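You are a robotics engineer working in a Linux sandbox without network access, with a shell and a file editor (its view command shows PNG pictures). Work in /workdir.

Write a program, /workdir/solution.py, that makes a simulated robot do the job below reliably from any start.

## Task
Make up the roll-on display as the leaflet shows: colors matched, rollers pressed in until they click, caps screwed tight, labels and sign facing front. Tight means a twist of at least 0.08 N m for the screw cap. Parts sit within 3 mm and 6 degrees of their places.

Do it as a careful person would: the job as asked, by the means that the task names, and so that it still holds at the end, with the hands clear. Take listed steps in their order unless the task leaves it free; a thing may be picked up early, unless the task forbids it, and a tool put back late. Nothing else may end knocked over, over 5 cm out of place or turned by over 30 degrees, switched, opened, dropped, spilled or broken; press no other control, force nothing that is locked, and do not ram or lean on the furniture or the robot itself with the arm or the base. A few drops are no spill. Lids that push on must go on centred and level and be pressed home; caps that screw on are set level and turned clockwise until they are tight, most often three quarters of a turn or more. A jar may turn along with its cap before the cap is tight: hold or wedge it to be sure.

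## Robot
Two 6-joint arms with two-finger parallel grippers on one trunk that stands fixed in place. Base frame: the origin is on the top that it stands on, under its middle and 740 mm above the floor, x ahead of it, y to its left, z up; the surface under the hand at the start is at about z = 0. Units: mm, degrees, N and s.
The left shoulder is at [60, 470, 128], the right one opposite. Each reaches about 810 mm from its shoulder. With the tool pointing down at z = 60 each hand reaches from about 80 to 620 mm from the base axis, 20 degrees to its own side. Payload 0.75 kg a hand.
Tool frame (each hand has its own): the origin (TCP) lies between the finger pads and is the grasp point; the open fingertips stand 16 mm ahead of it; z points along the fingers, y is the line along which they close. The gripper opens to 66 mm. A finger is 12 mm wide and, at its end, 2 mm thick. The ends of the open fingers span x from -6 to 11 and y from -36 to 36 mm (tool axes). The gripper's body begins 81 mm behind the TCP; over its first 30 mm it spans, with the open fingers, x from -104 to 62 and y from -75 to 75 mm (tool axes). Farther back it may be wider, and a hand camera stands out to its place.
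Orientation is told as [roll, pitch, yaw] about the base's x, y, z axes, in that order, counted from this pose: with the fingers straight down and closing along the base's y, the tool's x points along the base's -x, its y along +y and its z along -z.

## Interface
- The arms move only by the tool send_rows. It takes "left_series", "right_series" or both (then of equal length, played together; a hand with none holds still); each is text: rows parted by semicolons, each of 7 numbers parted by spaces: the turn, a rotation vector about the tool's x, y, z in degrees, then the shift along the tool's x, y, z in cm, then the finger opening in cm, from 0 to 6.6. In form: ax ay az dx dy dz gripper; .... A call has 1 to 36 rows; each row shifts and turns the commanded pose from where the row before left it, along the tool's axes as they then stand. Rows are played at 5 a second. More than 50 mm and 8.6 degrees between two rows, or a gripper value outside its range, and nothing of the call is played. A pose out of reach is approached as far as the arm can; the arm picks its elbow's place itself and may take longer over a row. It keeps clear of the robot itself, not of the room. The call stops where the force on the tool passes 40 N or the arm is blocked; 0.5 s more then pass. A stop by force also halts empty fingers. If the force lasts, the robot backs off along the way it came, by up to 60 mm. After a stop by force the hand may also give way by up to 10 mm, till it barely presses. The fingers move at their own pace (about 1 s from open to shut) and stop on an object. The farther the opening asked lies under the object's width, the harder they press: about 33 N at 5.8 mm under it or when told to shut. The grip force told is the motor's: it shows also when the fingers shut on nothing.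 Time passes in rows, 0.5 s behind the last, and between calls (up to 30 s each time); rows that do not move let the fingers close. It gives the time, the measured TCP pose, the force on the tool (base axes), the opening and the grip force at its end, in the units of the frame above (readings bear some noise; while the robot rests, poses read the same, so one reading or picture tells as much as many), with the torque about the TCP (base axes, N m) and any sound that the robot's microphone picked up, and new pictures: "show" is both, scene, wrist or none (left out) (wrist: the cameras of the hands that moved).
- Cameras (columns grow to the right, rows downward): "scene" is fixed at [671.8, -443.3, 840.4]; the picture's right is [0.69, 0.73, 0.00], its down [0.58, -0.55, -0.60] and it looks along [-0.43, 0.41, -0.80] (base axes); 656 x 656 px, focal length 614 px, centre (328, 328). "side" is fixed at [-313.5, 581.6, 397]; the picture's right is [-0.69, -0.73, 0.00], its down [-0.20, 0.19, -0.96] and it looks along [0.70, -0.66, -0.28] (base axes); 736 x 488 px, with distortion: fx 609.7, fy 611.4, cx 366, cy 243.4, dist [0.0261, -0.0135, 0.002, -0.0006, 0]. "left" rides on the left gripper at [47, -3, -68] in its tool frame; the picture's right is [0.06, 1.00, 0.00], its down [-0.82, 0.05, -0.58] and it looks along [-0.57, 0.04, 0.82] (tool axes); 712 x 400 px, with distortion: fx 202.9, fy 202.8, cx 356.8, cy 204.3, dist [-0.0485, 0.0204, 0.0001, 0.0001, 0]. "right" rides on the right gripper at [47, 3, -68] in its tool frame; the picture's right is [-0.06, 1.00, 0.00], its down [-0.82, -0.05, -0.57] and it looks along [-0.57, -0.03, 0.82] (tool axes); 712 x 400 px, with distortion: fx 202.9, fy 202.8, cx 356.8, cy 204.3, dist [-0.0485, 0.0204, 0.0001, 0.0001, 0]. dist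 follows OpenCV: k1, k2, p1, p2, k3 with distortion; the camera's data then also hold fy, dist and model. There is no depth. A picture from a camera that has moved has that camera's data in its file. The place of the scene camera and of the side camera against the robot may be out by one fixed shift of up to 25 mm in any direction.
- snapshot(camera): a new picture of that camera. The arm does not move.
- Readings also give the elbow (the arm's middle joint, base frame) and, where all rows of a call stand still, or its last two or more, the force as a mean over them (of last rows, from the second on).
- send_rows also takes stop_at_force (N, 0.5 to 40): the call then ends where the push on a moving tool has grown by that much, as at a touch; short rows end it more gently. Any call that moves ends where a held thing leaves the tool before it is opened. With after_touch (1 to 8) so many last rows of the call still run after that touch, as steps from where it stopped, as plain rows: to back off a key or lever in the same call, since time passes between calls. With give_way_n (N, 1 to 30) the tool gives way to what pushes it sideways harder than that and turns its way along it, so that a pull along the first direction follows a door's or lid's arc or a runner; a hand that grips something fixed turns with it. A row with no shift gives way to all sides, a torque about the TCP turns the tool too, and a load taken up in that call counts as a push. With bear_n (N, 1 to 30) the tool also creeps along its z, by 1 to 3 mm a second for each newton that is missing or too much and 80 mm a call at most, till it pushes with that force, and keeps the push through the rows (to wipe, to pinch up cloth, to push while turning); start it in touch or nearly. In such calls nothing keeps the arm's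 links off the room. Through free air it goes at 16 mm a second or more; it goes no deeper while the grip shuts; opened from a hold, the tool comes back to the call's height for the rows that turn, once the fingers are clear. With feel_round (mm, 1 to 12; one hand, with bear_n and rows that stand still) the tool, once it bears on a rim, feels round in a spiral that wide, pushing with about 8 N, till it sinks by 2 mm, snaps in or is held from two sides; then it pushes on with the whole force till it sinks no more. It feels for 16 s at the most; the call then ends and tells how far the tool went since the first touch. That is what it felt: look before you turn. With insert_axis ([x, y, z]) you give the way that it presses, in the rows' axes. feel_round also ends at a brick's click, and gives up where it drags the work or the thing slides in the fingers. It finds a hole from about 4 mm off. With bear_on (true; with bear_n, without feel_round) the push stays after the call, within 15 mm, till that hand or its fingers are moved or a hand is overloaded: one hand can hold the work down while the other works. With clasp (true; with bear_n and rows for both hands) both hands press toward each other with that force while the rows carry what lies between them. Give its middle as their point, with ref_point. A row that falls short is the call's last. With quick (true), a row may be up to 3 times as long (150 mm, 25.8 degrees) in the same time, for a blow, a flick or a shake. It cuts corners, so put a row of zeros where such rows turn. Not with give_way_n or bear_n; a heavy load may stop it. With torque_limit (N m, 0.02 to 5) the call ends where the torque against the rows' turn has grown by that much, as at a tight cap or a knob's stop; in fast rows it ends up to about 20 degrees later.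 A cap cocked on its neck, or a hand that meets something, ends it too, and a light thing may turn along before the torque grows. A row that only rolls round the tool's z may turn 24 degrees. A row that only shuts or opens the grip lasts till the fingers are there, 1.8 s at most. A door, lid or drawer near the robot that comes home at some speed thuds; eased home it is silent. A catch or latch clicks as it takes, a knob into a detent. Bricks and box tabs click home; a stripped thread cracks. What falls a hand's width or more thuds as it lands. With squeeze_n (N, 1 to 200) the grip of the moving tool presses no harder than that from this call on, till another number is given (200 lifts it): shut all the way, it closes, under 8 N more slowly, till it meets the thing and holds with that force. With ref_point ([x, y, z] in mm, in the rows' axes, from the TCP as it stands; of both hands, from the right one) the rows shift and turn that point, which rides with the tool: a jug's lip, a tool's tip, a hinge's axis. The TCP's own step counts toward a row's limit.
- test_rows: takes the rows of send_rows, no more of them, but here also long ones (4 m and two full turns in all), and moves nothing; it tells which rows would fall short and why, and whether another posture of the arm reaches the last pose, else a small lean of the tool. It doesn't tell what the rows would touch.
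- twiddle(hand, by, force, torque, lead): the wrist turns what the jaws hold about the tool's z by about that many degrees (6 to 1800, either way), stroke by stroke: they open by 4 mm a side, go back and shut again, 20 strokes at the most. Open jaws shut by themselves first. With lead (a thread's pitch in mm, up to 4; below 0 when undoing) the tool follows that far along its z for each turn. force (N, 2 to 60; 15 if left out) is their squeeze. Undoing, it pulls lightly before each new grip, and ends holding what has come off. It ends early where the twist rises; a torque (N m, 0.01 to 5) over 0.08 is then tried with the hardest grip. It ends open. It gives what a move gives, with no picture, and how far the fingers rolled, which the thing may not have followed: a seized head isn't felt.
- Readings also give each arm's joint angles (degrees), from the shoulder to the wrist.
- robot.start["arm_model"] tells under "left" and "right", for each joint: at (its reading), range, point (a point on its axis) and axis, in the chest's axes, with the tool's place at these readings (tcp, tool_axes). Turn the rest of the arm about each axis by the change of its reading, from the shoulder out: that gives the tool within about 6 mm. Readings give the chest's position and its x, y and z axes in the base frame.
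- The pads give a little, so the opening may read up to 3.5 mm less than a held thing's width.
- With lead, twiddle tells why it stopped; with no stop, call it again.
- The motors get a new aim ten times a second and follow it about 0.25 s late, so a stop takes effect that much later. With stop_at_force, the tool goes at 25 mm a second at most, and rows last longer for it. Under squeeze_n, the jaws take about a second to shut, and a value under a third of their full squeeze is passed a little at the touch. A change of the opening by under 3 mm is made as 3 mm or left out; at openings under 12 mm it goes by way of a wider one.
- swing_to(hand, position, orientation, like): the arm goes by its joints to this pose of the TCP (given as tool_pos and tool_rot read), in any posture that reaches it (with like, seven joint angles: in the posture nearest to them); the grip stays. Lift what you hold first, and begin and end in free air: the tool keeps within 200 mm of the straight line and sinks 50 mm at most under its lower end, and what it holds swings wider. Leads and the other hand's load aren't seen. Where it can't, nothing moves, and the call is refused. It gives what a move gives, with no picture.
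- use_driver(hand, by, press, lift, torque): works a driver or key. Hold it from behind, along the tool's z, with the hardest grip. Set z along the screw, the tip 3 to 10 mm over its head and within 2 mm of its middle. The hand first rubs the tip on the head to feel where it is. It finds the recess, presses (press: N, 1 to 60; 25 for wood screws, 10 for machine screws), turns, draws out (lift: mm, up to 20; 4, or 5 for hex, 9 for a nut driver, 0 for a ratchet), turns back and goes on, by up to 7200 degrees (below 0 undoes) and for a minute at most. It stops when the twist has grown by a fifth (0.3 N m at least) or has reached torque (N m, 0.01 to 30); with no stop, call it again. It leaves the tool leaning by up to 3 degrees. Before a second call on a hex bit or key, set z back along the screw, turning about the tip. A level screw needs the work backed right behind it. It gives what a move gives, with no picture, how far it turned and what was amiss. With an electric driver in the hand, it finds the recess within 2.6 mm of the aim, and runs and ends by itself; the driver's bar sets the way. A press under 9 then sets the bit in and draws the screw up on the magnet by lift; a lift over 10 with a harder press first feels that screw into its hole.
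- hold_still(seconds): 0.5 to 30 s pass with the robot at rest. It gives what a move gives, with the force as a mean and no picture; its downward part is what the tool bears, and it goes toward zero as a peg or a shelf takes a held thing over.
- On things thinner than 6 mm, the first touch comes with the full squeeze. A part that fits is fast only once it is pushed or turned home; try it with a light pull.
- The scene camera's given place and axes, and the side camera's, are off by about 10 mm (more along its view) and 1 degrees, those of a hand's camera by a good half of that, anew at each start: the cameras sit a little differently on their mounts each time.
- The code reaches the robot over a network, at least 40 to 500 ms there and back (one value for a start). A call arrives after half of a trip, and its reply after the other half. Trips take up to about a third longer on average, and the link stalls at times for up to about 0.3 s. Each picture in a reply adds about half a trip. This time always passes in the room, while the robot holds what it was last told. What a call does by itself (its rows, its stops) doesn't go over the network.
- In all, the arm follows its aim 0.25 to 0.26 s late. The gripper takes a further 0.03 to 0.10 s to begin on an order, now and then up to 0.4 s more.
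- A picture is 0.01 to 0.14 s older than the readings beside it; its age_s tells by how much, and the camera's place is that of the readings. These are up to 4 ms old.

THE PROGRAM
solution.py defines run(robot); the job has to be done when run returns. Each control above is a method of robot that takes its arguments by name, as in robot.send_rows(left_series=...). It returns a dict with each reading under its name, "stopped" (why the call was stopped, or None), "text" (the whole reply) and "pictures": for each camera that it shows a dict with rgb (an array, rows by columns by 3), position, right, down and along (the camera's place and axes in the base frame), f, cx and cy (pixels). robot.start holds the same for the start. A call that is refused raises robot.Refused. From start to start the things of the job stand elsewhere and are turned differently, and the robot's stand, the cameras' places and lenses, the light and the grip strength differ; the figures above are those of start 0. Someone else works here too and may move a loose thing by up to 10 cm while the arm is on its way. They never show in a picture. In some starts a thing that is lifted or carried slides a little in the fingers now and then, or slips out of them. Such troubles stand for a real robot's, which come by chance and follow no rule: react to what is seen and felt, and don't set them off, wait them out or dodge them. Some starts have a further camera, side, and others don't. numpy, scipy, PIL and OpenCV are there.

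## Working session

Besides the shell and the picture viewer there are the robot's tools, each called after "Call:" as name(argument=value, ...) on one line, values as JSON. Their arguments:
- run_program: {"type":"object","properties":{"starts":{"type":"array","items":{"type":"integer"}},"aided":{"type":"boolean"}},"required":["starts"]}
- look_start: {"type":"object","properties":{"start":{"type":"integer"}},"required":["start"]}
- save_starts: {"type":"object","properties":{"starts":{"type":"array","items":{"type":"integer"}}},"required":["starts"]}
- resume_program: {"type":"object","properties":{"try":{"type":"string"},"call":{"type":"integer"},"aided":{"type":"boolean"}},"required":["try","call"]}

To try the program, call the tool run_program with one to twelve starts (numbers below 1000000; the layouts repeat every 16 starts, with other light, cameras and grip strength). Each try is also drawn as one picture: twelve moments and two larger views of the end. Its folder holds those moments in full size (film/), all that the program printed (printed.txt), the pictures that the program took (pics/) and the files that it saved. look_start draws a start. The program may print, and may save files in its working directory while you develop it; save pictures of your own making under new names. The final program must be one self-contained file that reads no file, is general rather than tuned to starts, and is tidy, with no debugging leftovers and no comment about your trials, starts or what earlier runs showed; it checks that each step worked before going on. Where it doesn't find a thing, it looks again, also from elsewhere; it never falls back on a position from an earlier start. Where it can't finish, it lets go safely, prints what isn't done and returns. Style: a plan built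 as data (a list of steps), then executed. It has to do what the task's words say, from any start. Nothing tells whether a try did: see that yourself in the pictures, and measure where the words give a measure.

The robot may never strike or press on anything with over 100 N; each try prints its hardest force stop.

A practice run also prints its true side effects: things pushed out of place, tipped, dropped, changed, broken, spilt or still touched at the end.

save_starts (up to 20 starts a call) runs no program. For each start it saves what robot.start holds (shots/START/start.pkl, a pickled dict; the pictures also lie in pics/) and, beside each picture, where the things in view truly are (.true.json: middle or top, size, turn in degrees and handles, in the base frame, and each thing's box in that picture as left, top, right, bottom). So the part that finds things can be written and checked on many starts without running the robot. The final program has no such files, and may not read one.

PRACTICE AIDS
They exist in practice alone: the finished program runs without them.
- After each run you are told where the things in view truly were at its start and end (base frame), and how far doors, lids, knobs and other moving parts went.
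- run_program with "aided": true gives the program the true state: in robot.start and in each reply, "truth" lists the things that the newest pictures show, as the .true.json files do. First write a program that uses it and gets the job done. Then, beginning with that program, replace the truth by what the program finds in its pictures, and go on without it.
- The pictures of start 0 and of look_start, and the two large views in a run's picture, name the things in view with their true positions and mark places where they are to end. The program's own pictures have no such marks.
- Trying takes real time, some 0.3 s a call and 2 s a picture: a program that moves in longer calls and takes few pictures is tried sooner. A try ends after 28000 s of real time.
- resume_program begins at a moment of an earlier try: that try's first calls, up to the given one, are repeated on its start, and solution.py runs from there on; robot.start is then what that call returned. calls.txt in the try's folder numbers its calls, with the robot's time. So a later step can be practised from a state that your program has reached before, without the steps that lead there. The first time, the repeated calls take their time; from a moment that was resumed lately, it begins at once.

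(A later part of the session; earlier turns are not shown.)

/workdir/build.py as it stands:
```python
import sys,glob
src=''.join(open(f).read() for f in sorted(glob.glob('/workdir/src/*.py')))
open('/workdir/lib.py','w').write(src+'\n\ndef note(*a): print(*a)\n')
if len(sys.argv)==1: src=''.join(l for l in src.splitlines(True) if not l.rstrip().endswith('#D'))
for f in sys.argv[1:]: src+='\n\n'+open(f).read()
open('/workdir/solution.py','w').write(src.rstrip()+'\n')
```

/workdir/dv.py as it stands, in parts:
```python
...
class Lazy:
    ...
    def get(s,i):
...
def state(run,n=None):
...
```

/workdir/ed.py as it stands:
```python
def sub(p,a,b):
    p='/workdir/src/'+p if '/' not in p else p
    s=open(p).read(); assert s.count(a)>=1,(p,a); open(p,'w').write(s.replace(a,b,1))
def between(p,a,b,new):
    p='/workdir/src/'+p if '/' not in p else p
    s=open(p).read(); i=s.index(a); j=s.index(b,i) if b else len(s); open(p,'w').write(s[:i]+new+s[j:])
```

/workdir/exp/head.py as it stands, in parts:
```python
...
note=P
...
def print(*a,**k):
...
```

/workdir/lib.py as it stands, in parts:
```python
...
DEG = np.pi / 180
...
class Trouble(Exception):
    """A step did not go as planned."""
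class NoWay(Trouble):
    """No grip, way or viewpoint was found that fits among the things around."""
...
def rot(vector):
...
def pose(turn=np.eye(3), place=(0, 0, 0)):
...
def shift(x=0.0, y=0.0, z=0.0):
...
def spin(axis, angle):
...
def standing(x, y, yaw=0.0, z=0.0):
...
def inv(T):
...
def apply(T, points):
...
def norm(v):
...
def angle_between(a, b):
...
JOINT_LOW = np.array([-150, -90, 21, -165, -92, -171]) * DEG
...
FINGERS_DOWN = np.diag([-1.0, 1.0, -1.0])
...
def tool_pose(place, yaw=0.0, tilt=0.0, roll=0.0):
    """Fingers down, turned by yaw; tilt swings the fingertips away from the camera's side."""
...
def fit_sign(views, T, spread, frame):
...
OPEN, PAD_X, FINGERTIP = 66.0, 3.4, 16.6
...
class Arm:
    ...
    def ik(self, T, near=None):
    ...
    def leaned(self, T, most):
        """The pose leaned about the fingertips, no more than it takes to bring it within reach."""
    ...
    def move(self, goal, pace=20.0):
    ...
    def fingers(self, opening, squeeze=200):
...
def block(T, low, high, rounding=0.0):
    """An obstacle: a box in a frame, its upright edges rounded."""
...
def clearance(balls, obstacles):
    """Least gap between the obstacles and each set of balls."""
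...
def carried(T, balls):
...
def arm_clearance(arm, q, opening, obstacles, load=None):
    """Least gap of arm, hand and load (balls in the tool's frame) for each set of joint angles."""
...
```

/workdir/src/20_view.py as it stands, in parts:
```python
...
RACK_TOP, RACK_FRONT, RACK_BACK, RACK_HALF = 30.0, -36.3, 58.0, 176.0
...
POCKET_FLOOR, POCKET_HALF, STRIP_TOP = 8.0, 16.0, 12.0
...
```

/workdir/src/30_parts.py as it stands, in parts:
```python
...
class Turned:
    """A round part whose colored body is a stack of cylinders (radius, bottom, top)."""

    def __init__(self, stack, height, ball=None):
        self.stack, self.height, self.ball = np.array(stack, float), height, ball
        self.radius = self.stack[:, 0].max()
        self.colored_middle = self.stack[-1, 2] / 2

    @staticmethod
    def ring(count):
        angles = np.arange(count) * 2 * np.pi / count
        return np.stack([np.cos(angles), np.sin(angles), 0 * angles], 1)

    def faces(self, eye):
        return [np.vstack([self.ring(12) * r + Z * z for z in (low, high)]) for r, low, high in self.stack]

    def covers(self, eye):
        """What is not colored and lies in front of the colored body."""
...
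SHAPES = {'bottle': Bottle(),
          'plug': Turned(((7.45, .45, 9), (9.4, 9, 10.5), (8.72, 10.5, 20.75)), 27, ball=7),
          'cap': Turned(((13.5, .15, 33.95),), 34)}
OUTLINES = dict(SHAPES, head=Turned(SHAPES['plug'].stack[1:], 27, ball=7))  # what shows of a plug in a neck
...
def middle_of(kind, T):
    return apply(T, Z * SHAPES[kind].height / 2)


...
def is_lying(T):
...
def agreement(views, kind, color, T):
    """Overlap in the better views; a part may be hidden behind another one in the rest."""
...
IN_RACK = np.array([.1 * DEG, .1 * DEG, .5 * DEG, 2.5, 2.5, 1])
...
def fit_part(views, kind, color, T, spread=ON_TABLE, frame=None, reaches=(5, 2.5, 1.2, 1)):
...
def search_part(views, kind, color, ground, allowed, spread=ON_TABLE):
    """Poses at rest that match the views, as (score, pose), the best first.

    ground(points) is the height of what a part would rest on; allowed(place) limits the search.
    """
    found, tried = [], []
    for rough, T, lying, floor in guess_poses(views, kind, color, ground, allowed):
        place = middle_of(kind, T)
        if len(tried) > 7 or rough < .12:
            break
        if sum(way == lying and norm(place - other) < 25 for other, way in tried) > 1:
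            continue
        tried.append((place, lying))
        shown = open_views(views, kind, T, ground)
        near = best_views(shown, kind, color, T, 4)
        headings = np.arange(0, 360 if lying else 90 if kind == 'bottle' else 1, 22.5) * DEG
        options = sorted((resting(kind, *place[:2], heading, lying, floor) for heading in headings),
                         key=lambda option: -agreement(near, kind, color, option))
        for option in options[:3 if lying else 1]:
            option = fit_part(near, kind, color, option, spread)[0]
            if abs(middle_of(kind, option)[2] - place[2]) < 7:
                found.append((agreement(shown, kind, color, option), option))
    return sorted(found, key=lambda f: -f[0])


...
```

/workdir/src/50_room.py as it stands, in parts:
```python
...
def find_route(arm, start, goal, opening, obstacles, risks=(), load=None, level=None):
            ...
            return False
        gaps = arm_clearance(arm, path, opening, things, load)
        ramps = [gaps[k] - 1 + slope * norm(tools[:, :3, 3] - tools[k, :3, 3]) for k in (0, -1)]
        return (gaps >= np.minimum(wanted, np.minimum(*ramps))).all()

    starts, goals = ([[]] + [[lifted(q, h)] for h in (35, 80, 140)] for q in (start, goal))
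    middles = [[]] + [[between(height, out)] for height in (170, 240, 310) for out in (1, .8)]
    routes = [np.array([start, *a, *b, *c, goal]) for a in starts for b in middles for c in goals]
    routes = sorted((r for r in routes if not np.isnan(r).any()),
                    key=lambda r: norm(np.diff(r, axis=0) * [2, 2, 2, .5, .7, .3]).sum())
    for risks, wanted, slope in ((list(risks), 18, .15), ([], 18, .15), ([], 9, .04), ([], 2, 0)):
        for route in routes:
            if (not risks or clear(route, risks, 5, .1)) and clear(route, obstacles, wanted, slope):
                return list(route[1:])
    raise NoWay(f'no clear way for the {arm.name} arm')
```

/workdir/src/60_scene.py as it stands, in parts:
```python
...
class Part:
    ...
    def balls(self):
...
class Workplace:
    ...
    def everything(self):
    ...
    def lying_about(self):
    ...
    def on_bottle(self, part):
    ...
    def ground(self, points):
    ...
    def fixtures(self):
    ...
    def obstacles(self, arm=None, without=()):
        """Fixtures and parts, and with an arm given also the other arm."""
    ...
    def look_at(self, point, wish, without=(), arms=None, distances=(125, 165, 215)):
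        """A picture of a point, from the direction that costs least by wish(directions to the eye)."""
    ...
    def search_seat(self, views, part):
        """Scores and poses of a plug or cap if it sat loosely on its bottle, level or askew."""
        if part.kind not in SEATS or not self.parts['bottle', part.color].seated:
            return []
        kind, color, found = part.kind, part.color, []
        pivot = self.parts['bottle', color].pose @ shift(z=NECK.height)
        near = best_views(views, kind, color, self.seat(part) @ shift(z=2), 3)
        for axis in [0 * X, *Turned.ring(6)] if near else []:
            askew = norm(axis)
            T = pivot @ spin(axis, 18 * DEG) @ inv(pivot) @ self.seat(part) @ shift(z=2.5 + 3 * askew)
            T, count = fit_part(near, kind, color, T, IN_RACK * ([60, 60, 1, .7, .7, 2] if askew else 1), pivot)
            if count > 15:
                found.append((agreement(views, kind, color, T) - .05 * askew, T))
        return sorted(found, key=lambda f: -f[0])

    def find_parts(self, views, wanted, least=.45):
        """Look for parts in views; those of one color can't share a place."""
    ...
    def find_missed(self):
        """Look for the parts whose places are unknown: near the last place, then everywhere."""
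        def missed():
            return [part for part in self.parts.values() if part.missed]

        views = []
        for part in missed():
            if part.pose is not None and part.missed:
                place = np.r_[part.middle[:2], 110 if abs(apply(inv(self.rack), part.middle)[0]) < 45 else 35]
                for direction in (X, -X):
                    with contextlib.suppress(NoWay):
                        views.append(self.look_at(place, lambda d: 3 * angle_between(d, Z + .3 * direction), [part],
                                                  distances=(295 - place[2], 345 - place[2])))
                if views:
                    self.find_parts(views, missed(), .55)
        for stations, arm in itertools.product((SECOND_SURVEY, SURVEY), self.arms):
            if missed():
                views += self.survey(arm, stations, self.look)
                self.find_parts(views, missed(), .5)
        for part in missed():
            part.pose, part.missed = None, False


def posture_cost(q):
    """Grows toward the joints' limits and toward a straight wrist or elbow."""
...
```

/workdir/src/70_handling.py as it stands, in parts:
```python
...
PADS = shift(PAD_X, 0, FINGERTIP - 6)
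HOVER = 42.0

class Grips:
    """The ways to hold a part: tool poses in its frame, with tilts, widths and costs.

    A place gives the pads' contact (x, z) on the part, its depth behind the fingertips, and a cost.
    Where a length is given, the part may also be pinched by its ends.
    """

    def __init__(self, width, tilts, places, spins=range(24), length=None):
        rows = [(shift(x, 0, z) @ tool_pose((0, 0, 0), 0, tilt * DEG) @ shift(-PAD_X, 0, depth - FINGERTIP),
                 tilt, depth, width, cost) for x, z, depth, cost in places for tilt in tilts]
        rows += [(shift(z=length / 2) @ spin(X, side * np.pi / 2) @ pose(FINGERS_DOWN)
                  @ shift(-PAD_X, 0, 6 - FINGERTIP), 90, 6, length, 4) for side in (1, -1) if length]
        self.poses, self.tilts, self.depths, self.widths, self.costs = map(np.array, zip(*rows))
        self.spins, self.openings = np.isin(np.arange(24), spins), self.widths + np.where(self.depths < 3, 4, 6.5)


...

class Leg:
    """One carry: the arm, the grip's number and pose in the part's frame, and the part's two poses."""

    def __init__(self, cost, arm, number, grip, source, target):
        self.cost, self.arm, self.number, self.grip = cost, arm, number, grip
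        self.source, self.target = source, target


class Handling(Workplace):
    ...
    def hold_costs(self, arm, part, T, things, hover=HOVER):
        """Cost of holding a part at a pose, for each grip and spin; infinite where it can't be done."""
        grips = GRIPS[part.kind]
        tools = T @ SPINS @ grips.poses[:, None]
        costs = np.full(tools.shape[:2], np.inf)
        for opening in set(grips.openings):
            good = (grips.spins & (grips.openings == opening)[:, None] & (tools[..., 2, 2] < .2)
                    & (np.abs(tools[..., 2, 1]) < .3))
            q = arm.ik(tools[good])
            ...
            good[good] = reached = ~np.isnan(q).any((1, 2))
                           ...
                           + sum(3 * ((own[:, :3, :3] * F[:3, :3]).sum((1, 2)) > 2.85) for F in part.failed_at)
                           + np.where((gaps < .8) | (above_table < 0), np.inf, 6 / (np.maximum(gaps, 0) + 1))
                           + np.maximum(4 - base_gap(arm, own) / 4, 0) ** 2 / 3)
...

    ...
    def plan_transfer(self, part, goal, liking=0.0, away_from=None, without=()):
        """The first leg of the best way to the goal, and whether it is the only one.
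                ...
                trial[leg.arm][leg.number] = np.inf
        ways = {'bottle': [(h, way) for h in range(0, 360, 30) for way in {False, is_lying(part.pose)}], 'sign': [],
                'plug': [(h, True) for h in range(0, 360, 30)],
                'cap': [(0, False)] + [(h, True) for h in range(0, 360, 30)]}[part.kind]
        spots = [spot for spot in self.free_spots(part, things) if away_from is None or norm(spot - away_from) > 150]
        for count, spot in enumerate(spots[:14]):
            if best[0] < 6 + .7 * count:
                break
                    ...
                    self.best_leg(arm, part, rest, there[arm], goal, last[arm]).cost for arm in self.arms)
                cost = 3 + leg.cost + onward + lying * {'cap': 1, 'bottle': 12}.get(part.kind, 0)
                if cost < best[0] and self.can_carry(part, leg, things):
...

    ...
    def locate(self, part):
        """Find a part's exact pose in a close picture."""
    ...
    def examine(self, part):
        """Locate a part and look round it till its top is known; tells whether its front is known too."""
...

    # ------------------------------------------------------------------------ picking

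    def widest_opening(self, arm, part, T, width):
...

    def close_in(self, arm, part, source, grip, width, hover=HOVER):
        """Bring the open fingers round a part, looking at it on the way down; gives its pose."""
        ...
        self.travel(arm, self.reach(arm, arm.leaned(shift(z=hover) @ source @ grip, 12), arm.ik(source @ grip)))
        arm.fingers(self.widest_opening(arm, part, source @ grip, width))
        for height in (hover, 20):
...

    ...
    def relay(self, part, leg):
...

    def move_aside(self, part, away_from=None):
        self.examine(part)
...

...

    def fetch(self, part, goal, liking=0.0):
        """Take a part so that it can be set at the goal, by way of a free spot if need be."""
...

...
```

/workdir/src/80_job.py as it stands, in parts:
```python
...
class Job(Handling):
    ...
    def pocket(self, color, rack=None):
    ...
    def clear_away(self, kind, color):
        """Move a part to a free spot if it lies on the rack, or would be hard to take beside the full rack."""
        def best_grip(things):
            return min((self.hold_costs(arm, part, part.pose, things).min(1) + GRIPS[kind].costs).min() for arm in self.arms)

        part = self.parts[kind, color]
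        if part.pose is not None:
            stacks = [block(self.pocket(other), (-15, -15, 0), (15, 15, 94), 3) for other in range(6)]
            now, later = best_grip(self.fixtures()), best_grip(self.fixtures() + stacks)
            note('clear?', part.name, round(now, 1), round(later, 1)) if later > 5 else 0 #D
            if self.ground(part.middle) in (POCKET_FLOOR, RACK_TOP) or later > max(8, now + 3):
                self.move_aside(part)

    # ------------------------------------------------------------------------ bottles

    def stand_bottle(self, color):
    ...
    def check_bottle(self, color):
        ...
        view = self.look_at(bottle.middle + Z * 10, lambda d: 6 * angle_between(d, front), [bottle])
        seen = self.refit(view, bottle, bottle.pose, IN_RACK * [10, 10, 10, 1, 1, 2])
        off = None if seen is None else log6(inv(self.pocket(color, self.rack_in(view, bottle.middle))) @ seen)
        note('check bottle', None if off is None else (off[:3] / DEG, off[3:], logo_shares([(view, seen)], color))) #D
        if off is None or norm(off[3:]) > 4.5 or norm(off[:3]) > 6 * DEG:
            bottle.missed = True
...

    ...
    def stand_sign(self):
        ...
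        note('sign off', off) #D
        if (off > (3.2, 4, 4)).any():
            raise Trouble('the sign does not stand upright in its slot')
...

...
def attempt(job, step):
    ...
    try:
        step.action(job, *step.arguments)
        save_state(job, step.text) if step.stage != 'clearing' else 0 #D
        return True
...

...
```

View /workdir/v/m1.png

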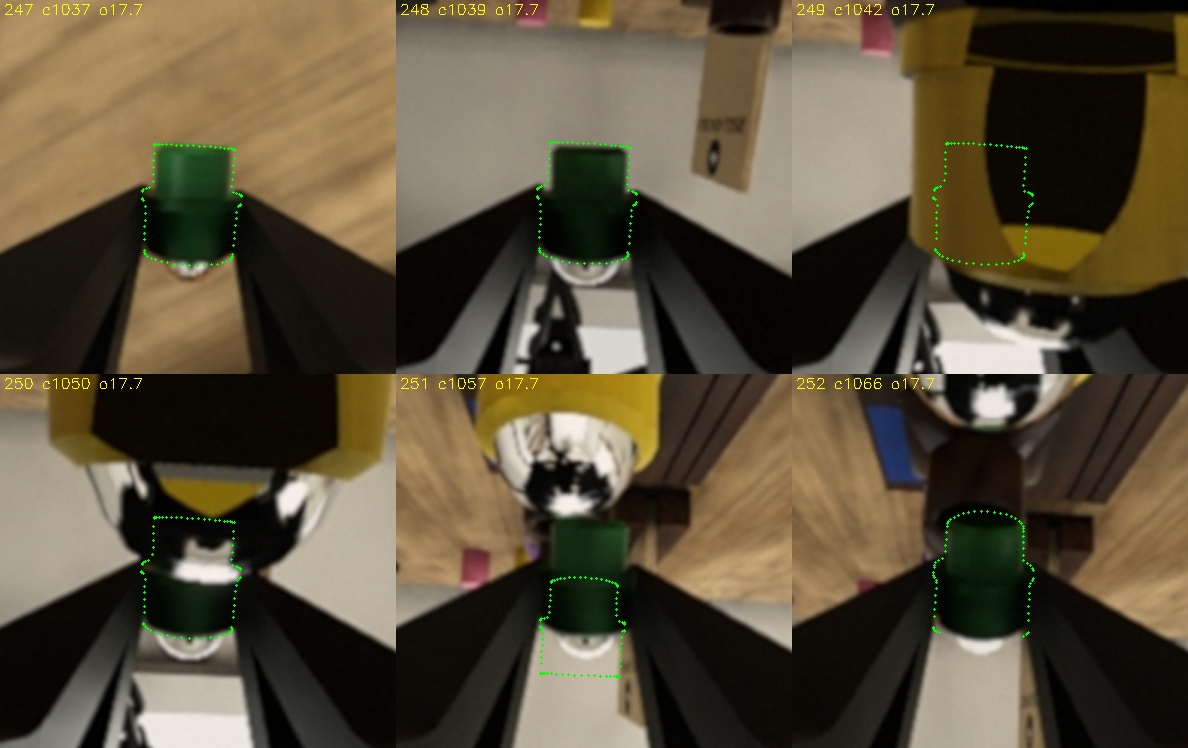

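```bash
cd /workdir && cat > p1.py <<'EOF'
from ed import *
between('70_handling.py','''    @staticmethod
    def refit(''','''    # ------------------------------------------------------------------------ picking''','''    def refit(self, view, part, T, spread, frame=None):
        """A part's pose fitted near T, or None where the view doesn't show it there."""
        if part.kind == 'sign':
            return fit_sign([view], T, spread, T @ shift(z=100))
        kind = 'head' if part.kind == 'plug' and self.on_bottle(part) else part.kind
        T, count = fit_part([view], kind, part.color, T, spread, frame)
        score = agreement([view], kind, part.color, T)
        note('  refit', part.name, count, round(score, 2)) #D
        return T if count >= 12 and score > .35 else None

''')
sub('30_parts.py','return apply(T, Z * SHAPES[kind].height / 2)','return apply(T, Z * OUTLINES[kind].height / 2)')
sub('60_scene.py','kind, color, found = part.kind, part.color, []',"kind, color, found = 'head' if part.kind == 'plug' else part.kind, part.color, []")
sub('30_parts.py','found.append((agreement(shown, kind, color, option), option))','found.append((agreement(shown, kind, color, option) + .12 * (floor == POCKET_FLOOR), option))')
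sub('80_job.py','''        seen = self.refit(view, bottle, bottle.pose, IN_RACK * [10, 10, 10, 1, 1, 2])
''','''        seen = self.refit(view, bottle, bottle.pose, IN_RACK * [2, 2, 6, 1, 1, 2], bottle.pose)
''')
sub('80_job.py','norm(off[3:]) > 4.5 or','norm(off[3:]) > 6 or')
sub('80_job.py','if (off > (3.2, 4, 4)).any():','if (off > (3.2, 6, 4)).any():')
# grips
between('70_handling.py','''    A place gives''','class Leg','''    A place gives the pads' contact (x, z) on the part, its depth behind the fingertips, a cost and
    the tilts. Where a length is given, the part may also be pinched by its ends.
    """

    def __init__(self, width, places, spins=range(24), length=None):
        rows = [(shift(x, 0, z) @ tool_pose((0, 0, 0), 0, tilt * DEG) @ shift(-PAD_X, 0, depth - FINGERTIP),
                 tilt, depth, width, cost) for x, z, depth, cost, tilts in places for tilt in tilts]
        rows += [(shift(z=length / 2) @ spin(X, side * np.pi / 2) @ pose(FINGERS_DOWN)
                  @ shift(-PAD_X, 0, 6 - FINGERTIP), 90, 6, length, 4) for side in (1, -1) if length]
        self.poses, self.tilts, self.depths, self.widths, self.costs = map(np.array, zip(*rows))
        self.spins, self.openings = np.isin(np.arange(24), spins), self.widths + np.where(self.depths < 3, 4, 6.5)


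COARSE, FINE = (-105, -90, -75, *range(0, 121, 15)), range(-110, 121, 10)
GRIPS = {'bottle': Grips(30, [(0, 38, 7, 0, COARSE), (0, 51, 6, .8, COARSE)], (0, 6, 12, 18)),
         'plug': Grips(17.5, [(0, 17, 6.5, 0, FINE), (0, 17, 4, 1.5, FINE)]
                       + [(x, 19.5, 2.2, 7, (-10, 0, 10)) for x in (0, -3, 3)], length=27),
         'cap': Grips(27, [(0, 22, 9, 0, FINE), (0, 22, 5, 1.5, FINE)], length=34),
         'sign': Grips(6, [(x, 122, 6, cost, range(0, 61, 10)) for x, cost in ((0, 0), (-15, .3), (-30, 1))], (6, 18))}


''')
sub('70_handling.py','''        ways = {'bottle': [(h, way) for h in range(0, 360, 30) for way in {False, is_lying(part.pose)}], 'sign': [],
                'plug': [(h, True) for h in range(0, 360, 30)],
                'cap': [(0, False)] + [(h, True) for h in range(0, 360, 30)]}[part.kind]
''','''        ways = {'bottle': [(h, way) for h in range(0, 360, 30) for way in {False, is_lying(part.pose)}],
                'sign': []}.get(part.kind, [(0, False)] + [(h, True) for h in range(0, 360, 30)])
''')
sub('70_handling.py',"cost = 3 + leg.cost + onward + lying * {'cap': 1, 'bottle': 12}.get(part.kind, 0)","cost = 3 + leg.cost + onward + {'cap': (0, 1), 'bottle': (0, 12), 'plug': (3, 0)}[part.kind][lying]")
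sub('70_handling.py','np.where((gaps < .8) | (above_table < 0)','np.where((gaps < (.8 if opening > grips.widths.min() + 5 else -.6)) | (above_table < 0)')
sub('70_handling.py','''        arm.fingers(self.widest_opening(arm, part, source @ grip, width))''','''        arm.fingers(width and self.widest_opening(arm, part, source @ grip, width))''')
between('70_handling.py','    def move_aside','    def fetch','''    def nudge(self, part):
        """Roll or slide a lying part away from what it lies against, with the closed fingertips."""
        shape, things, options = SHAPES[part.kind], self.obstacles(without=[part]), []
        bite, tilt, roll, flip = (grid.ravel() for grid in np.meshgrid(
            (-2, 1.5, 5), np.arange(-60, 61, 15) * DEG, np.arange(0, 31, 10) * DEG, (1, -1)))
        for heading in np.arange(24) * 15 * DEG:
            way = rot(Z * heading) @ X
            room = clearance(carried(pose(place=np.outer((0, NUDGE / 2, NUDGE), way)) @ part.pose, part.balls()), things[1:])
            if room[1] < room[0] or room[2] < room[0] + 8:
                continue
            along = np.clip(abs(way @ part.pose[:3, 2]), .01, .99)
            back = min(shape.radius / np.sqrt(1 - along ** 2), shape.height / 2 / along)
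            tools = (pose(place=part.middle - np.outer(back + 2.3 - bite, way)) @ spin(np.cross(Z, way), roll)
                     @ spin(Z, heading + flip * np.pi / 2) @ spin(-Y, tilt) @ pose(FINGERS_DOWN) @ shift(-PAD_X, 0, -FINGERTIP))
            for arm in self.arms:
                q = arm.ik(tools)
                q = np.stack([q] + [arm.ik(pose(place=step) @ tools, q) for step in (Z * 14, Z * HOVER, way * NUDGE)], 1)
                good = np.flatnonzero(~np.isnan(q).any((1, 2)))
                gaps = arm_clearance(arm, q[good], 0, things).min(1)
                costs = (posture_cost(q[good]).max(1) + bite[good] / 3 + 3 * roll[good] + tilt[good] ** 2 + 3 * along
                         + np.where(gaps < .3, np.inf, 6 / (np.maximum(gaps, 0) + 1)) - min(room[2], 30) / 5)
                options += [(cost, arm, T, way) for cost, T in zip(costs, tools[good]) if np.isfinite(cost)]
        if not options or not is_lying(part.pose):
            raise NoWay(f'the {part.name} cannot be taken where it lies')
        cost, arm, T, way = min(options, key=lambda option: option[0])
        note('nudge', part.name, arm.name, round(cost, 1), way, T[:3, 2], T[:3, 3]) #D
        grip = inv(part.pose) @ T
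        moved = pose(place=way * NUDGE) @ self.close_in(arm, part, part.pose, grip, 0)
        arm.move(arm.leaned(moved @ grip, 6), 4)
        arm.move(arm.leaned(shift(z=HOVER) @ moved @ grip, 12), 12)
        part.pose, part.views = moved, []

    def unblock(self, part, goal):
        """Make room to take a part: move a loose neighbor away, or else nudge the part itself."""
        near = sorted((other for other in self.lying_about() if other is not part and other.kind in SHAPES
                       and not other.seated and not self.on_bottle(other) and norm(other.middle - part.middle) < 170),
                      key=lambda other: norm(other.middle - part.middle))
        for other, gone in [(other, [other]) for other in near] + [(other, near) for other in near]:
            with contextlib.suppress(NoWay):
                self.plan_transfer(part, goal, without=gone)
                self.examine(other)
                return self.relay(other, self.plan_transfer(other, None, away_from=part.middle)[0])
        if part.kind == 'sign':
            raise NoWay('the sign cannot be taken where it stands')
        self.nudge(part)

    def move_aside(self, part):
        for _ in range(4):
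            self.examine(part)
            try:
                leg = self.plan_transfer(part, None)[0]
            except NoWay:
                self.unblock(part, None)
                continue
            return self.relay(part, leg)
        raise Trouble(f'the {part.name} could not be moved aside')

''')
sub('70_handling.py','HOVER = 42.0','HOVER, NUDGE = 42.0, 24.0')
between('80_job.py','''        def best_grip(things):''','''    # ------------------------------------------------------------------------ bottles''','''        part = self.parts[kind, color]
        if part.pose is None:
            self.locate(part)
        things = self.fixtures() + [block(self.pocket(other), (-15, -15, 0), (15, 15, 94), 3) for other in range(6)]
        cost = min((self.hold_costs(arm, part, part.pose, things).min(1) + GRIPS[kind].costs).min() for arm in self.arms)
        note('clear?', part.name, round(cost, 1)) if cost > 5 else 0 #D
        if self.ground(part.middle) in (POCKET_FLOOR, RACK_TOP) or cost > 7:
            self.move_aside(part)

''')
sub('80_job.py','''        step.action(job, *step.arguments)
''','''        if job.calibrated:
            job.find_missed()
        step.action(job, *step.arguments)
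''')
sub('60_scene.py','''        for part in missed():
            part.pose, part.missed = None, False''','''        for y in (-130, 0, 130) * bool(missed()):
            with contextlib.suppress(NoWay):
                views.append(self.look_at(apply(self.rack, (25, y, RACK_TOP)), lambda d: 6 * angle_between(d, Z + X / 4),
                                          self.everything(), distances=(190, 230)))
        if missed():
            self.find_parts(views, missed(), .5)
        for part in missed():
            part.pose, part.missed = None, False''')
EOF
python3 p1.py; python3 build.py exp/head.py; cat > t3.py <<'EOF'
from dv import *
import time
class Stop(Exception): pass
def ci(*a,**k): raise Stop
for run,c in (('031_start0',5),('031_start8',1),('031_start9',2),('031_start9',1)):
    job=state(run); job.sign.pose=None; p=job.parts['plug',c]; G=GRIPS['plug']; job.close_in=ci
    if c==1 and '9' in run: job=state(run,0); p=job.parts['plug',c]; p.pose=standing(399.3,56,0,8)
    try: t=time.time(); job.plan_transfer(p,None); print(time.time()-t)
    except NoWay as e:
        try: job.nudge(p)
        except Stop: print(time.time()-t)
        except NoWay as e: print(e)
EOF
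timeout 300 python3 t3.py; grep -B4 -m1 'falls short' runs/031_start2/out.txt | cut -c1-150;  grep -B14 -m1 'not clear which' runs/031_start3/out.txt | grep -v missed | cut -c1-150
```

```text
nudge juniper plug left 1.2 [0.71 0.71 0.  ] [-0.24 -0.24 -0.94] [423.27  90.01  24.48]
0.9297316074371338
the rose plug cannot be taken where it lies
nudge orange plug left -0.0 [1. 0. 0.] [-0.15 -0.5  -0.85] [474.02  18.5   24.34]
0.5329351425170898
plan rose plug left relay 15.5 grip 53 tilts [10, 10] [140. 120.   0.]
16.216742038726807
   pic 193 call 696
   pic 194 call 699
find orange bottle 0.5 None
   ! 700 send_rows {'right hand out of reach, approached as far as the arm can': 'row 1 (row 1: the arm is stretched; short by 9.0 mm and 1.0 degrees)
TROUBLE stand the orange bottle in its pocket | the right arm falls short
   pic 76 call 347
locate juniper bottle [(np.float64(0.71), array([100.1, 235.4,  14.4]), np.True_), (np.float64(0.7), array([ 99.6, 237.7,  14.3]), np.True_)]
end 0.0
   pic 77 call 349
end 0.0
   pic 78 call 351
end -0.56
   pic 79 call 353
end -0.56
   pic 80 call 355
end -0.98
   pic 81 call 357
end -0.98
   pic 82 call 359
TROUBLE stand the juniper bottle in its pocket | it is not clear which way the juniper bottle faces
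```

```bash
cd /workdir && grep -m1 '! 700 ' runs/031_start2/out.txt | cut -c1-700; sed -n '697,703p' runs/031_start2/log.txt | cut -c1-150; grep -h 'out of reach' runs/031_start*/out.txt | sed 's/.*approached as far as the arm can//; s/[0-9.]\+/N/g' | cut -c1-90 | sort | uniq -c | sort -rn | head -8; grep -n '^ *700\b' runs/031_start2/calls.txt | cut -c1-600
```

```text
   ! 700 send_rows {'right hand out of reach, approached as far as the arm can': 'row 1 (row 1: the arm is stretched; short by 9.0 mm and 1.0 degrees)'} None
697 send_rows right 1056.6 rows 6 [399.8, -18.4, 238.9] [-1.6, -23.1, -1.7] F [1.2, 1.2, 1.4] o 66.0 0.1
698 send_rows right 1057.4 rows 1 [400.5, -18.4, 236.2] [-2.0, -23.0, -1.5] F [1.2, 0.9, 0.7] o 66.0 0.0
699 send_rows right 1058.2 rows 1 [400.6, -18.5, 236.1] [-2.0, -22.9, -1.5] F [0.9, 1.0, 0.9] o 66.0 0.1
700 send_rows right 1059.5 rows 17 [400.6, -19.9, 250.0] [-0.6, -23.9, -1.7] F [-0.3, -0.8, 0.6] o 66.0 0.0
701 hold_still right 1060.6 rows 1 [400.7, -19.7, 247.3] [-0.9, -23.7, -1.7] F [0.1, -0.4, 0.0] o 66.0 0.1
702 hold_still right 1061.7 rows 1 [400.8, -19.7, 247.4] [-0.9, -23.7, -1.7] F [-0.4, -1.1, 0.5] o 66.0 0.0
703 swing_to right 1062.5 rows 1 [400.4, -20.8, 254.3] [-0.1, -24.1, -1.9] F [-2.0, -0.9, 1.4] o 66.0 0.1
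      2 ': 'row N (row N: the arm is stretched; short by N mm and N degrees)'} None
700:700 1059.5 s send_rows
```

```bash
cd /workdir && cat > p1.py <<'EOF'
from ed import *
sub('50_room.py','if not np.isnan(r).any()),','if (r[1:-1, 2] > JOINT_LOW[2] + 5 * DEG).all() and not np.isnan(r).any()),')
sub('70_handling.py','''        bite, tilt, roll, flip = (grid.ravel() for grid in np.meshgrid(
            (-2, 1.5, 5), np.arange''','''        bite, lift, tilt, roll, flip = (grid.ravel() for grid in np.meshgrid(
            (-2, 1.5, 5), (0, shape.radius / 2), np.arange''')
sub('70_handling.py','''tools = (pose(place=part.middle - np.outer(back + 2.3 - bite, way)) @ spin(np.cross(Z, way), roll)
                     @ spin(Z, heading + flip * np.pi / 2) @ spin(-Y, tilt) @ pose(FINGERS_DOWN) @ shift(-PAD_X, 0, -FINGERTIP))''','''tools = (pose(place=part.middle - np.outer(back + 2.3 - bite, way) + np.outer(lift, Z))
                     @ spin(np.cross(Z, way), roll) @ spin(Z, heading + flip * np.pi / 2) @ spin(-Y, tilt)
                     @ pose(FINGERS_DOWN) @ shift(-PAD_X, 0, -FINGERTIP))''')
sub('70_handling.py','bite[good] / 3 + 3 * roll[good] + tilt[good] ** 2 + 3 * along','(bite / 3 + lift / 3 + 3 * roll + tilt ** 2)[good] + 3 * along')
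sub('70_handling.py','if best[0] < 6 + .7 * count:','if best[0] < 6 + .7 * count + .15 * count ** 2:')
EOF
python3 p1.py; python3 build.py exp/head.py; timeout 300 python3 t3.py; rm -rf runs/02[0-7]_*/pics runs/031_*/data.pkl.bak; cat > s.sh <<'EOF'
#!/bin/bash
# s.sh 032 : summary of a batch
for d in /workdir/runs/$1_start*; do echo "== ${d##*/} $(grep '^=====' $d/out.txt | tail -1 | sed 's/.*call/call/')"; grep '^TROUBLE\|^clear\|^nudge\|^END\|MISSED\|SLID\|thud\|   !.*force\|left the tool\|Error\|missed?.*True' $d/out.txt | sed 's/np.float64//g; s/array//g; s/np\.//g; s/  */ /g; s/SLID.*/SLID/' | cut -c1-${2:-130} | awk '{c[$0]++; if(c[$0]==1) o[n++]=$0} END{for(i=0;i<n;i++) print c[o[i]], o[i]}'; done
EOF
chmod +x s.sh
```

```text
nudge juniper plug left 1.2 [0.71 0.71 0.  ] [-0.24 -0.24 -0.94] [423.27  90.01  24.48]
1.708690881729126
nudge rose plug right -0.9 [-1.  0.  0.] [ 0.  0. -1.] [ 208.37 -110.58   30.17]
1.8669209480285645
nudge orange plug left -0.0 [1. 0. 0.] [-0.15 -0.5  -0.85] [474.02  18.5   24.34]
0.8720829486846924
plan rose plug left relay 15.51 grip 53 tilts [10, 10] [200. -60.   0.]
7.67184591293335
```

Call:
run_program(starts=[0,2,3,8,9,11])

```text
start 0: the program ran to its end; ended at 2370 s after 1272 calls; force stops 0; side effects: none; picture: runs/032_start0/film.png
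truly, at the start (base frame, mm): lavender oil bottle middle [389.0, 362.0, 38.0], turned -126.0 degrees; rose oil bottle middle [455.0, 13.0, 38.0], turned -28.0 degrees; orange oil bottle middle [214.0, 190.0, 38.0], turned 60.0 degrees; lemon oil bottle middle [252.0, 262.0, 38.0], turned 94.0 degrees; mint oil bottle middle [318.0, 281.0, 38.0], turned -136.0 degrees; juniper oil bottle middle [498.0, 329.0, 38.0], turned 65.0 degrees; wooden sign middle [431.0, -367.0, 76.0], turned -83.0 degrees; roller plug middle [92.0, -247.0, 9.0], turned 52.0 degrees; screw cap middle [344.0, -364.0, 17.0], turned -128.0 degrees; roller plug middle [279.0, -177.0, 9.0], turned -29.0 degrees; screw cap middle [142.0, -363.0, 17.0], turned -100.0 degrees; roller plug middle [388.0, 196.0, 9.0], turned -7.0 degrees; screw cap middle [249.0, -263.0, 17.0], turned -86.0 degrees; roller plug middle [463.0, 144.0, 9.0], turned -138.0 degrees; screw cap middle [307.0, -447.0, 17.0], turned -125.0 degrees; roller plug middle [457.0, -81.0, 9.0], turned 33.0 degrees
truly, at the end (base frame, mm): lavender oil bottle middle [350.0, 115.0, 46.0], turned -92.0 degrees; rose oil bottle middle [350.0, 57.0, 46.0], turned -91.0 degrees; orange oil bottle middle [350.0, -1.0, 46.0], turned -92.0 degrees; lemon oil bottle middle [350.0, -59.0, 46.0], turned -90.0 degrees; mint oil bottle middle [350.0, -117.0, 46.0], turned -90.0 degrees; juniper oil bottle middle [350.0, -175.0, 46.0], turned -92.0 degrees; wooden sign middle [395.0, -31.0, 78.0], turned -90.0 degrees; roller plug middle [350.0, 115.0, 89.0], turned -162.0 degrees; screw cap middle [350.0, 115.0, 90.0], turned 140.0 degrees; roller plug middle [350.0, 57.0, 89.0], turned -160.0 degrees; screw cap middle [350.0, 57.0,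 90.0], turned -46.0 degrees; roller plug middle [350.0, -1.0, 89.0], turned 149.0 degrees; screw cap middle [350.0, -1.0, 90.0], turned 121.0 degrees; roller plug middle [350.0, -59.0, 89.0], turned 161.0 degrees; screw cap middle [350.0, -59.0, 90.0], turned 144.0 degrees; roller plug middle [350.0, -117.0, 89.0], turned 140.0 degrees
Not done: screw on the mint cap

start 2: the program ran to its end; ended at 2035 s after 1264 calls; force stops 0; side effects: none; picture: runs/032_start2/film.png
truly, at the start (base frame, mm): lavender oil bottle middle [283.0, 273.0, 38.0], turned 107.0 degrees; rose oil bottle middle [96.0, 13.0, 38.0], turned -15.0 degrees; orange oil bottle middle [453.0, 391.0, 38.0], turned -5.0 degrees; lemon oil bottle middle [204.0, 216.0, 38.0], turned 102.0 degrees; mint oil bottle middle [220.0, 340.0, 38.0], turned 48.0 degrees; juniper oil bottle middle [245.0, 401.0, 38.0], turned -84.0 degrees; wooden sign middle [423.0, -364.0, 76.0], turned -79.0 degrees; roller plug middle [112.0, -96.0, 9.0], turned -37.0 degrees; screw cap middle [340.0, -379.0, 17.0], turned -97.0 degrees; roller plug middle [383.0, -468.0, 9.0], turned -34.0 degrees; screw cap middle [220.0, -452.0, 17.0], turned -99.0 degrees; roller plug middle [443.0, -32.0, 9.0], turned -41.0 degrees; screw cap middle [112.0, -241.0, 17.0], turned -100.0 degrees; roller plug middle [425.0, 212.0, 9.0], turned 154.0 degrees; screw cap middle [271.0, -467.0, 17.0], turned -67.0 degrees; roller plug middle [160.0, -56.0, 9.0], turned 105.0 degrees
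truly, at the end (base frame, mm): lavender oil bottle middle [350.0, 115.0, 46.0], turned -91.0 degrees; rose oil bottle middle [350.0, 57.0, 46.0], turned -93.0 degrees; orange oil bottle middle [350.0, -1.0, 46.0], turned -92.0 degrees; lemon oil bottle middle [350.0, -59.0, 46.0], turned -93.0 degrees; mint oil bottle middle [350.0, -117.0, 46.0], turned -91.0 degrees; juniper oil bottle middle [350.0, -174.0, 46.0], turned -90.0 degrees; wooden sign middle [395.0, -30.0, 78.0], turned -90.0 degrees; roller plug middle [350.0, 115.0, 89.0], turned 144.0 degrees; screw cap middle [350.0, 115.0, 90.0], turned 157.0 degrees; roller plug middle [350.0, 57.0, 89.0], turned 153.0 degrees; screw cap middle [350.0, 57.0, 90.0], turned 3.0 degrees; roller plug middle [350.0, -1.0, 89.0], turned 171.0 degrees; screw cap middle [350.0, -1.0, 90.0], turned -43.0 degrees; roller plug middle [350.0, -59.0, 89.0], turned 140.0 degrees; screw cap middle [350.0, -59.0, 90.0], turned -174.0 degrees; roller plug middle [350.0, -117.0, 89.0], turned -151.0 degrees
The display is made up.

start 3: the program ran to its end; ended at 3588 s after 2009 calls; force stops 0; side effects: none; picture: runs/032_start3/film.png
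truly, at the start (base frame, mm): lavender oil bottle middle [137.0, 1.0, 38.0], turned 15.0 degrees; rose oil bottle middle [483.0, 165.0, 38.0], turned -24.0 degrees; orange oil bottle middle [428.0, 215.0, 38.0], turned -106.0 degrees; lemon oil bottle middle [493.0, 96.0, 38.0], turned -73.0 degrees; mint oil bottle middle [139.0, 137.0, 38.0], turned -99.0 degrees; juniper oil bottle middle [95.0, 229.0, 38.0], turned -100.0 degrees; wooden sign middle [451.0, -341.0, 76.0], turned -94.0 degrees; roller plug middle [162.0, -76.0, 9.0], turned -64.0 degrees; screw cap middle [327.0, -303.0, 17.0], turned -91.0 degrees; roller plug middle [562.0, -331.0, 9.0], turned 1.0 degrees; screw cap middle [209.0, -483.0, 14.0], turned 71.0 degrees; roller plug middle [495.0, -3.0, 9.0], turned -46.0 degrees; screw cap middle [206.0, -246.0, 14.0], turned 46.0 degrees; roller plug middle [331.0, -138.0, 9.0], turned 4.0 degrees; screw cap middle [386.0, -508.0, 17.0], turned -58.0 degrees; roller plug middle [427.0, 136.0, 9.0], turned 58.0 degrees
truly, at the end (base frame, mm): lavender oil bottle middle [400.0, 65.0, 46.0], turned -93.0 degrees; rose oil bottle middle [400.0, 7.0, 46.0], turned -90.0 degrees; orange oil bottle middle [400.0, -51.0, 46.0], turned -90.0 degrees; lemon oil bottle middle [400.0, -109.0, 46.0], turned -91.0 degrees; mint oil bottle middle [400.0, -167.0, 46.0], turned -90.0 degrees; juniper oil bottle middle [400.0, -225.0, 46.0], turned -91.0 degrees; wooden sign middle [445.0, -80.0, 78.0], turned -90.0 degrees; roller plug middle [400.0, 65.0, 89.0], turned 141.0 degrees; screw cap middle [400.0, 65.0, 90.0], turned 177.0 degrees; roller plug middle [400.0, 7.0, 89.0], turned 153.0 degrees; screw cap middle [400.0, 7.0, 90.0], turned 34.0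 degrees; roller plug middle [400.0, -51.0, 89.0], turned 158.0 degrees; screw cap middle [400.0, -51.0, 90.0], turned 173.0 degrees; roller plug middle [400.0, -109.0, 89.0], turned -166.0 degrees; screw cap middle [400.0, -109.0, 90.0], turned 166.0 degrees; roller plug middle [400.0, -167.0, 89.0], turned -69.0 degrees
Not done: screw on the mint cap

start 8: the program ran to its end; ended at 2541 s after 1335 calls; force stops 0; side effects: none; picture: runs/032_start8/film.png
truly, at the start (base frame, mm): lavender oil bottle middle [189.0, 368.0, 38.0], turned 88.0 degrees; rose oil bottle middle [111.0, 180.0, 38.0], turned 68.0 degrees; orange oil bottle middle [455.0, 45.0, 38.0], turned -162.0 degrees; lemon oil bottle middle [394.0, 495.0, 38.0], turned 75.0 degrees; mint oil bottle middle [445.0, 102.0, 38.0], turned -149.0 degrees; juniper oil bottle middle [287.0, 376.0, 38.0], turned -120.0 degrees; wooden sign middle [400.0, -336.0, 76.0], turned -90.0 degrees; roller plug middle [473.0, 318.0, 9.0], turned -48.0 degrees; screw cap middle [330.0, -351.0, 14.0], turned -93.0 degrees; roller plug middle [157.0, -188.0, 9.0], turned -76.0 degrees; screw cap middle [260.0, -447.0, 17.0], turned -111.0 degrees; roller plug middle [272.0, 11.0, 9.0], turned -78.0 degrees; screw cap middle [167.0, -286.0, 17.0], turned -64.0 degrees; roller plug middle [143.0, 8.0, 9.0], turned 94.0 degrees; screw cap middle [313.0, -429.0, 17.0], turned -59.0 degrees; roller plug middle [455.0, -59.0, 9.0], turned -175.0 degrees
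truly, at the end (base frame, mm): lavender oil bottle middle [350.0, 115.0, 46.0], turned -92.0 degrees; rose oil bottle middle [350.0, 57.0, 46.0], turned -92.0 degrees; orange oil bottle middle [350.0, -1.0, 46.0], turned -93.0 degrees; lemon oil bottle middle [350.0, -59.0, 46.0], turned -92.0 degrees; mint oil bottle middle [350.0, -117.0, 46.0], turned -91.0 degrees; juniper oil bottle middle [350.0, -175.0, 46.0], turned -93.0 degrees; wooden sign middle [395.0, -30.0, 78.0], turned -90.0 degrees; roller plug middle [350.0, 115.0, 89.0], turned 122.0 degrees; screw cap middle [350.0, 115.0, 90.0], turned 28.0 degrees; roller plug middle [350.0, 57.0, 89.0], turned -162.0 degrees; screw cap middle [350.0, 57.0, 90.0], turned 128.0 degrees; roller plug middle [350.0, -1.0, 89.0], turned 137.0 degrees; screw cap middle [350.0, -1.0, 90.0], turned 8.0 degrees; roller plug middle [350.0, -59.0, 89.0], turned -175.0 degrees; screw cap middle [350.0, -59.0, 90.0], turned -167.0 degrees; roller plug middle [350.0, -117.0, 89.0], turned -153.0 degrees
The display is made up.

start 9: the program ran to its end; ended at 2759 s after 1639 calls; force stops 0; side effects: none; picture: runs/032_start9/film.png
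truly, at the start (base frame, mm): lavender oil bottle middle [368.0, 170.0, 38.0], turned 71.0 degrees; rose oil bottle middle [531.0, 152.0, 38.0], turned -140.0 degrees; orange oil bottle middle [275.0, 135.0, 38.0], turned 63.0 degrees; lemon oil bottle middle [498.0, 296.0, 38.0], turned -148.0 degrees; mint oil bottle middle [460.0, 424.0, 38.0], turned -20.0 degrees; juniper oil bottle middle [301.0, 271.0, 38.0], turned 112.0 degrees; wooden sign middle [524.0, -414.0, 76.0], turned -65.0 degrees; roller plug middle [202.0, 185.0, 9.0], turned 148.0 degrees; screw cap middle [247.0, -269.0, 17.0], turned -85.0 degrees; roller plug middle [396.0, 62.0, 22.0], turned 177.0 degrees; screw cap middle [218.0, -466.0, 17.0], turned -103.0 degrees; roller plug middle [476.0, 21.0, 9.0], turned 47.0 degrees; screw cap middle [309.0, -297.0, 14.0], turned 23.0 degrees; roller plug middle [340.0, -150.0, 9.0], turned -87.0 degrees; screw cap middle [414.0, -398.0, 14.0], turned 101.0 degrees; roller plug middle [183.0, -159.0, 9.0], turned 32.0 degrees
truly, at the end (base frame, mm): lavender oil bottle middle [400.0, 65.0, 46.0], turned -91.0 degrees; rose oil bottle middle [400.0, 6.0, 46.0], turned -90.0 degrees; orange oil bottle middle [400.0, -51.0, 46.0], turned -89.0 degrees; lemon oil bottle middle [400.0, -109.0, 46.0], turned -90.0 degrees; mint oil bottle middle [400.0, -167.0, 46.0], turned -91.0 degrees; juniper oil bottle middle [400.0, -225.0, 46.0], turned -91.0 degrees; wooden sign middle [445.0, -79.0, 78.0], turned -90.0 degrees; roller plug middle [400.0, 65.0, 89.0], turned 127.0 degrees; screw cap middle [400.0, 65.0, 90.0], turned -133.0 degrees; roller plug middle [200.0, -60.0, 14.0], turned -92.0 degrees; screw cap middle [218.0, -466.0, 17.0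], turned -103.0 degrees; roller plug middle [468.0, 4.0, 9.0], turned -167.0 degrees; screw cap middle [309.0, -297.0, 14.0], turned 23.0 degrees; roller plug middle [400.0, -109.0, 89.0], turned -158.0 degrees; screw cap middle [400.0, -109.0, 90.0], turned -46.0 degrees; roller plug middle [400.0, -167.0, 89.0], turned -138.0 degrees
Not done: press in the rose roller; press in the orange roller; screw on the rose cap; screw on the orange cap

start 11: the program ran to its end; ended at 3066 s after 1505 calls; force stops 0; side effects: none; picture: runs/032_start11/film.png
truly, at the start (base frame, mm): lavender oil bottle middle [289.0, 206.0, 38.0], turned -11.0 degrees; rose oil bottle middle [120.0, 318.0, 38.0], turned 109.0 degrees; orange oil bottle middle [72.0, 64.0, 38.0], turned 137.0 degrees; lemon oil bottle middle [313.0, 298.0, 38.0], turned -41.0 degrees; mint oil bottle middle [413.0, 268.0, 38.0], turned 39.0 degrees; juniper oil bottle middle [221.0, 204.0, 38.0], turned 108.0 degrees; wooden sign middle [476.0, -413.0, 76.0], turned -97.0 degrees; roller plug middle [277.0, 156.0, 9.0], turned 103.0 degrees; screw cap middle [379.0, -416.0, 17.0], turned -82.0 degrees; roller plug middle [193.0, -78.0, 9.0], turned 133.0 degrees; screw cap middle [208.0, -406.0, 14.0], turned 167.0 degrees; roller plug middle [360.0, 134.0, 9.0], turned 105.0 degrees; screw cap middle [198.0, -217.0, 17.0], turned -80.0 degrees; roller plug middle [524.0, 261.0, 9.0], turned -99.0 degrees; screw cap middle [385.0, -484.0, 14.0], turned 86.0 degrees; roller plug middle [513.0, 62.0, 9.0], turned -57.0 degrees
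truly, at the end (base frame, mm): lavender oil bottle middle [400.0, 65.0, 46.0], turned -92.0 degrees; rose oil bottle middle [400.0, 7.0, 46.0], turned -92.0 degrees; orange oil bottle middle [400.0, -51.0, 46.0], turned -92.0 degrees; lemon oil bottle middle [400.0, -109.0, 46.0], turned -90.0 degrees; mint oil bottle middle [400.0, -167.0, 46.0], turned -90.0 degrees; juniper oil bottle middle [198.0, 5.0, 38.0], turned -119.0 degrees; wooden sign middle [445.0, -81.0, 78.0], turned -90.0 degrees; roller plug middle [400.0, 65.0, 89.0], turned 121.0 degrees; screw cap middle [400.0, 65.0, 90.0], turned -140.0 degrees; roller plug middle [400.0, 7.0, 89.0], turned -163.0 degrees; screw cap middle [400.0, 7.0, 90.0], turned -16.0 degrees; roller plug middle [400.0, -51.0, 89.0], turned 139.0 degrees; screw cap middle [400.0, -51.0, 90.0], turned 142.0 degrees; roller plug middle [400.0, -109.0, 89.0], turned 148.0 degrees; screw cap middle [400.0, -109.0, 90.0], turned -18.0 degrees; roller plug middle [400.0, -167.0, 89.0], turned -90.0 degrees
Not done: stand the juniper bottle in its pocket; press in the juniper roller; screw on the mint cap; screw on the juniper cap
```

```bash
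cd /workdir && ./s.sh 032
```

```text
== 032_start0 call 1267 wall 1353
1 clear? juniper plug inf
1 nudge juniper plug left 1.1 [0.7 0.7 0. ] [-0.2 -0.2 -0.9] [423.3 89.2 24.6]
4  SLID
1  ! 198 send_rows {'stopped in row 7 (left hand)': 'the held thing left the tool; the commanded pose is now the measured one'} stop
1 TROUBLE stand the orange bottle in its pocket | the left arm was stopped: stopped in row 7 (left hand): the held thing left the to
1  MISSED the hole juniper bottle
2  MISSED the hole juniper plug
3 TROUBLE screw on the mint cap | it is not clear which way the mint cap faces
1 TROUBLE screw on the mint cap | the right arm was stopped: stopped in row 6 (right hand): the arm was blocked (upper arm on someth
2 TROUBLE screw on the mint cap | the right arm was stopped: stopped in row 4 (right hand): the arm was blocked; the commanded pose 
1 END ['screw on the mint cap']
== 032_start11 call 1500 wall 1571
6  SLID
2  MISSED the hole mint bottle
1 missed? lemon cap True
1 TROUBLE stand the juniper bottle in its pocket | something nearby has been moved
5 TROUBLE stand the juniper bottle in its pocket | the juniper bottle is not where it seemed to be
5 TROUBLE screw on the lemon cap | it is not clear which way the lemon cap faces
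6 TROUBLE screw on the mint cap | it is not clear which way the mint cap faces
1 END ['stand the juniper bottle in its pocket', 'press in the juniper roller', 'screw on the mint cap', 'screw on the juniper cap']
== 032_start2 call 1259 wall 1179
3  SLID
1  MISSED the hole juniper bottle
1 TROUBLE press in the orange roller | the orange plug did not click home
1  MISSED the hole juniper plug
1  MISSED the hole orange cap
1 TROUBLE screw on the mint cap | it is not clear which way the mint cap faces
1  MISSED the hole sign
1 END []
== 032_start3 call 2004 wall 1940
1 clear? orange plug inf
1 TROUBLE stand the lemon bottle in its pocket | the lemon bottle has left its place
4 TROUBLE stand the juniper bottle in its pocket | Traceback (most recent call last):
4 TypeError: tuple indices must be integers or slices, not numpy.bool
11  SLID
2 missed? juniper bottle True
1 TROUBLE stand the juniper bottle in its pocket | it is not clear which way the juniper bottle faces
1  MISSED the hole lavender plug
2 TROUBLE screw on the rose cap | the rose cap is not seen in the fingers
1 missed? orange cap True
1 TROUBLE screw on the orange cap | the orange cap has left its place
6 TROUBLE screw on the mint cap | it is not clear which way the mint cap faces
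1 TROUBLE screw on the rose cap | the left arm cannot reach the place
1 TROUBLE screw on the rose cap | the rose cap has left its place
1 END ['screw on the mint cap']
== 032_start8 call 1330 wall 1468
17  SLID
1 missed? mint bottle True
1 TROUBLE stand the juniper bottle in its pocket | the juniper bottle has left its place
1 TROUBLE stand the juniper bottle in its pocket | no clear way for the right arm
1 TROUBLE press in the lemon roller | no clear way for the right arm
1 TROUBLE press in the lemon roller | the lemon plug is not seen in the fingers
5  MISSED the hole lemon plug
4  MISSED the hole sign
1 END []
== 032_start9 call 1634 wall 1534
1 clear? rose plug inf
6 clear? orange plug inf
1 TROUBLE move the orange plug out of the way | the grip on the orange plug is not right
1 missed? orange plug True
5 TROUBLE move the orange plug out of the way | the orange plug cannot be taken where it lies
5  SLID
2 TROUBLE press in the rose roller | the rose plug is not where it seemed to be
5 TROUBLE press in the orange roller | the orange plug cannot be taken where it lies
2  MISSED the hole mint plug
1 nudge orange plug right 5.8 [ 0.7 -0.7 0. ] [-0.2 0.5 -0.8] [473.4 -3. 28.4]
1 TROUBLE press in the orange roller | the right arm cannot reach along its line
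4 TROUBLE press in the rose roller | there is no place to look from
1 END ['press in the rose roller', 'press in the orange roller', 'screw on the rose cap', 'screw on the orange cap']
```

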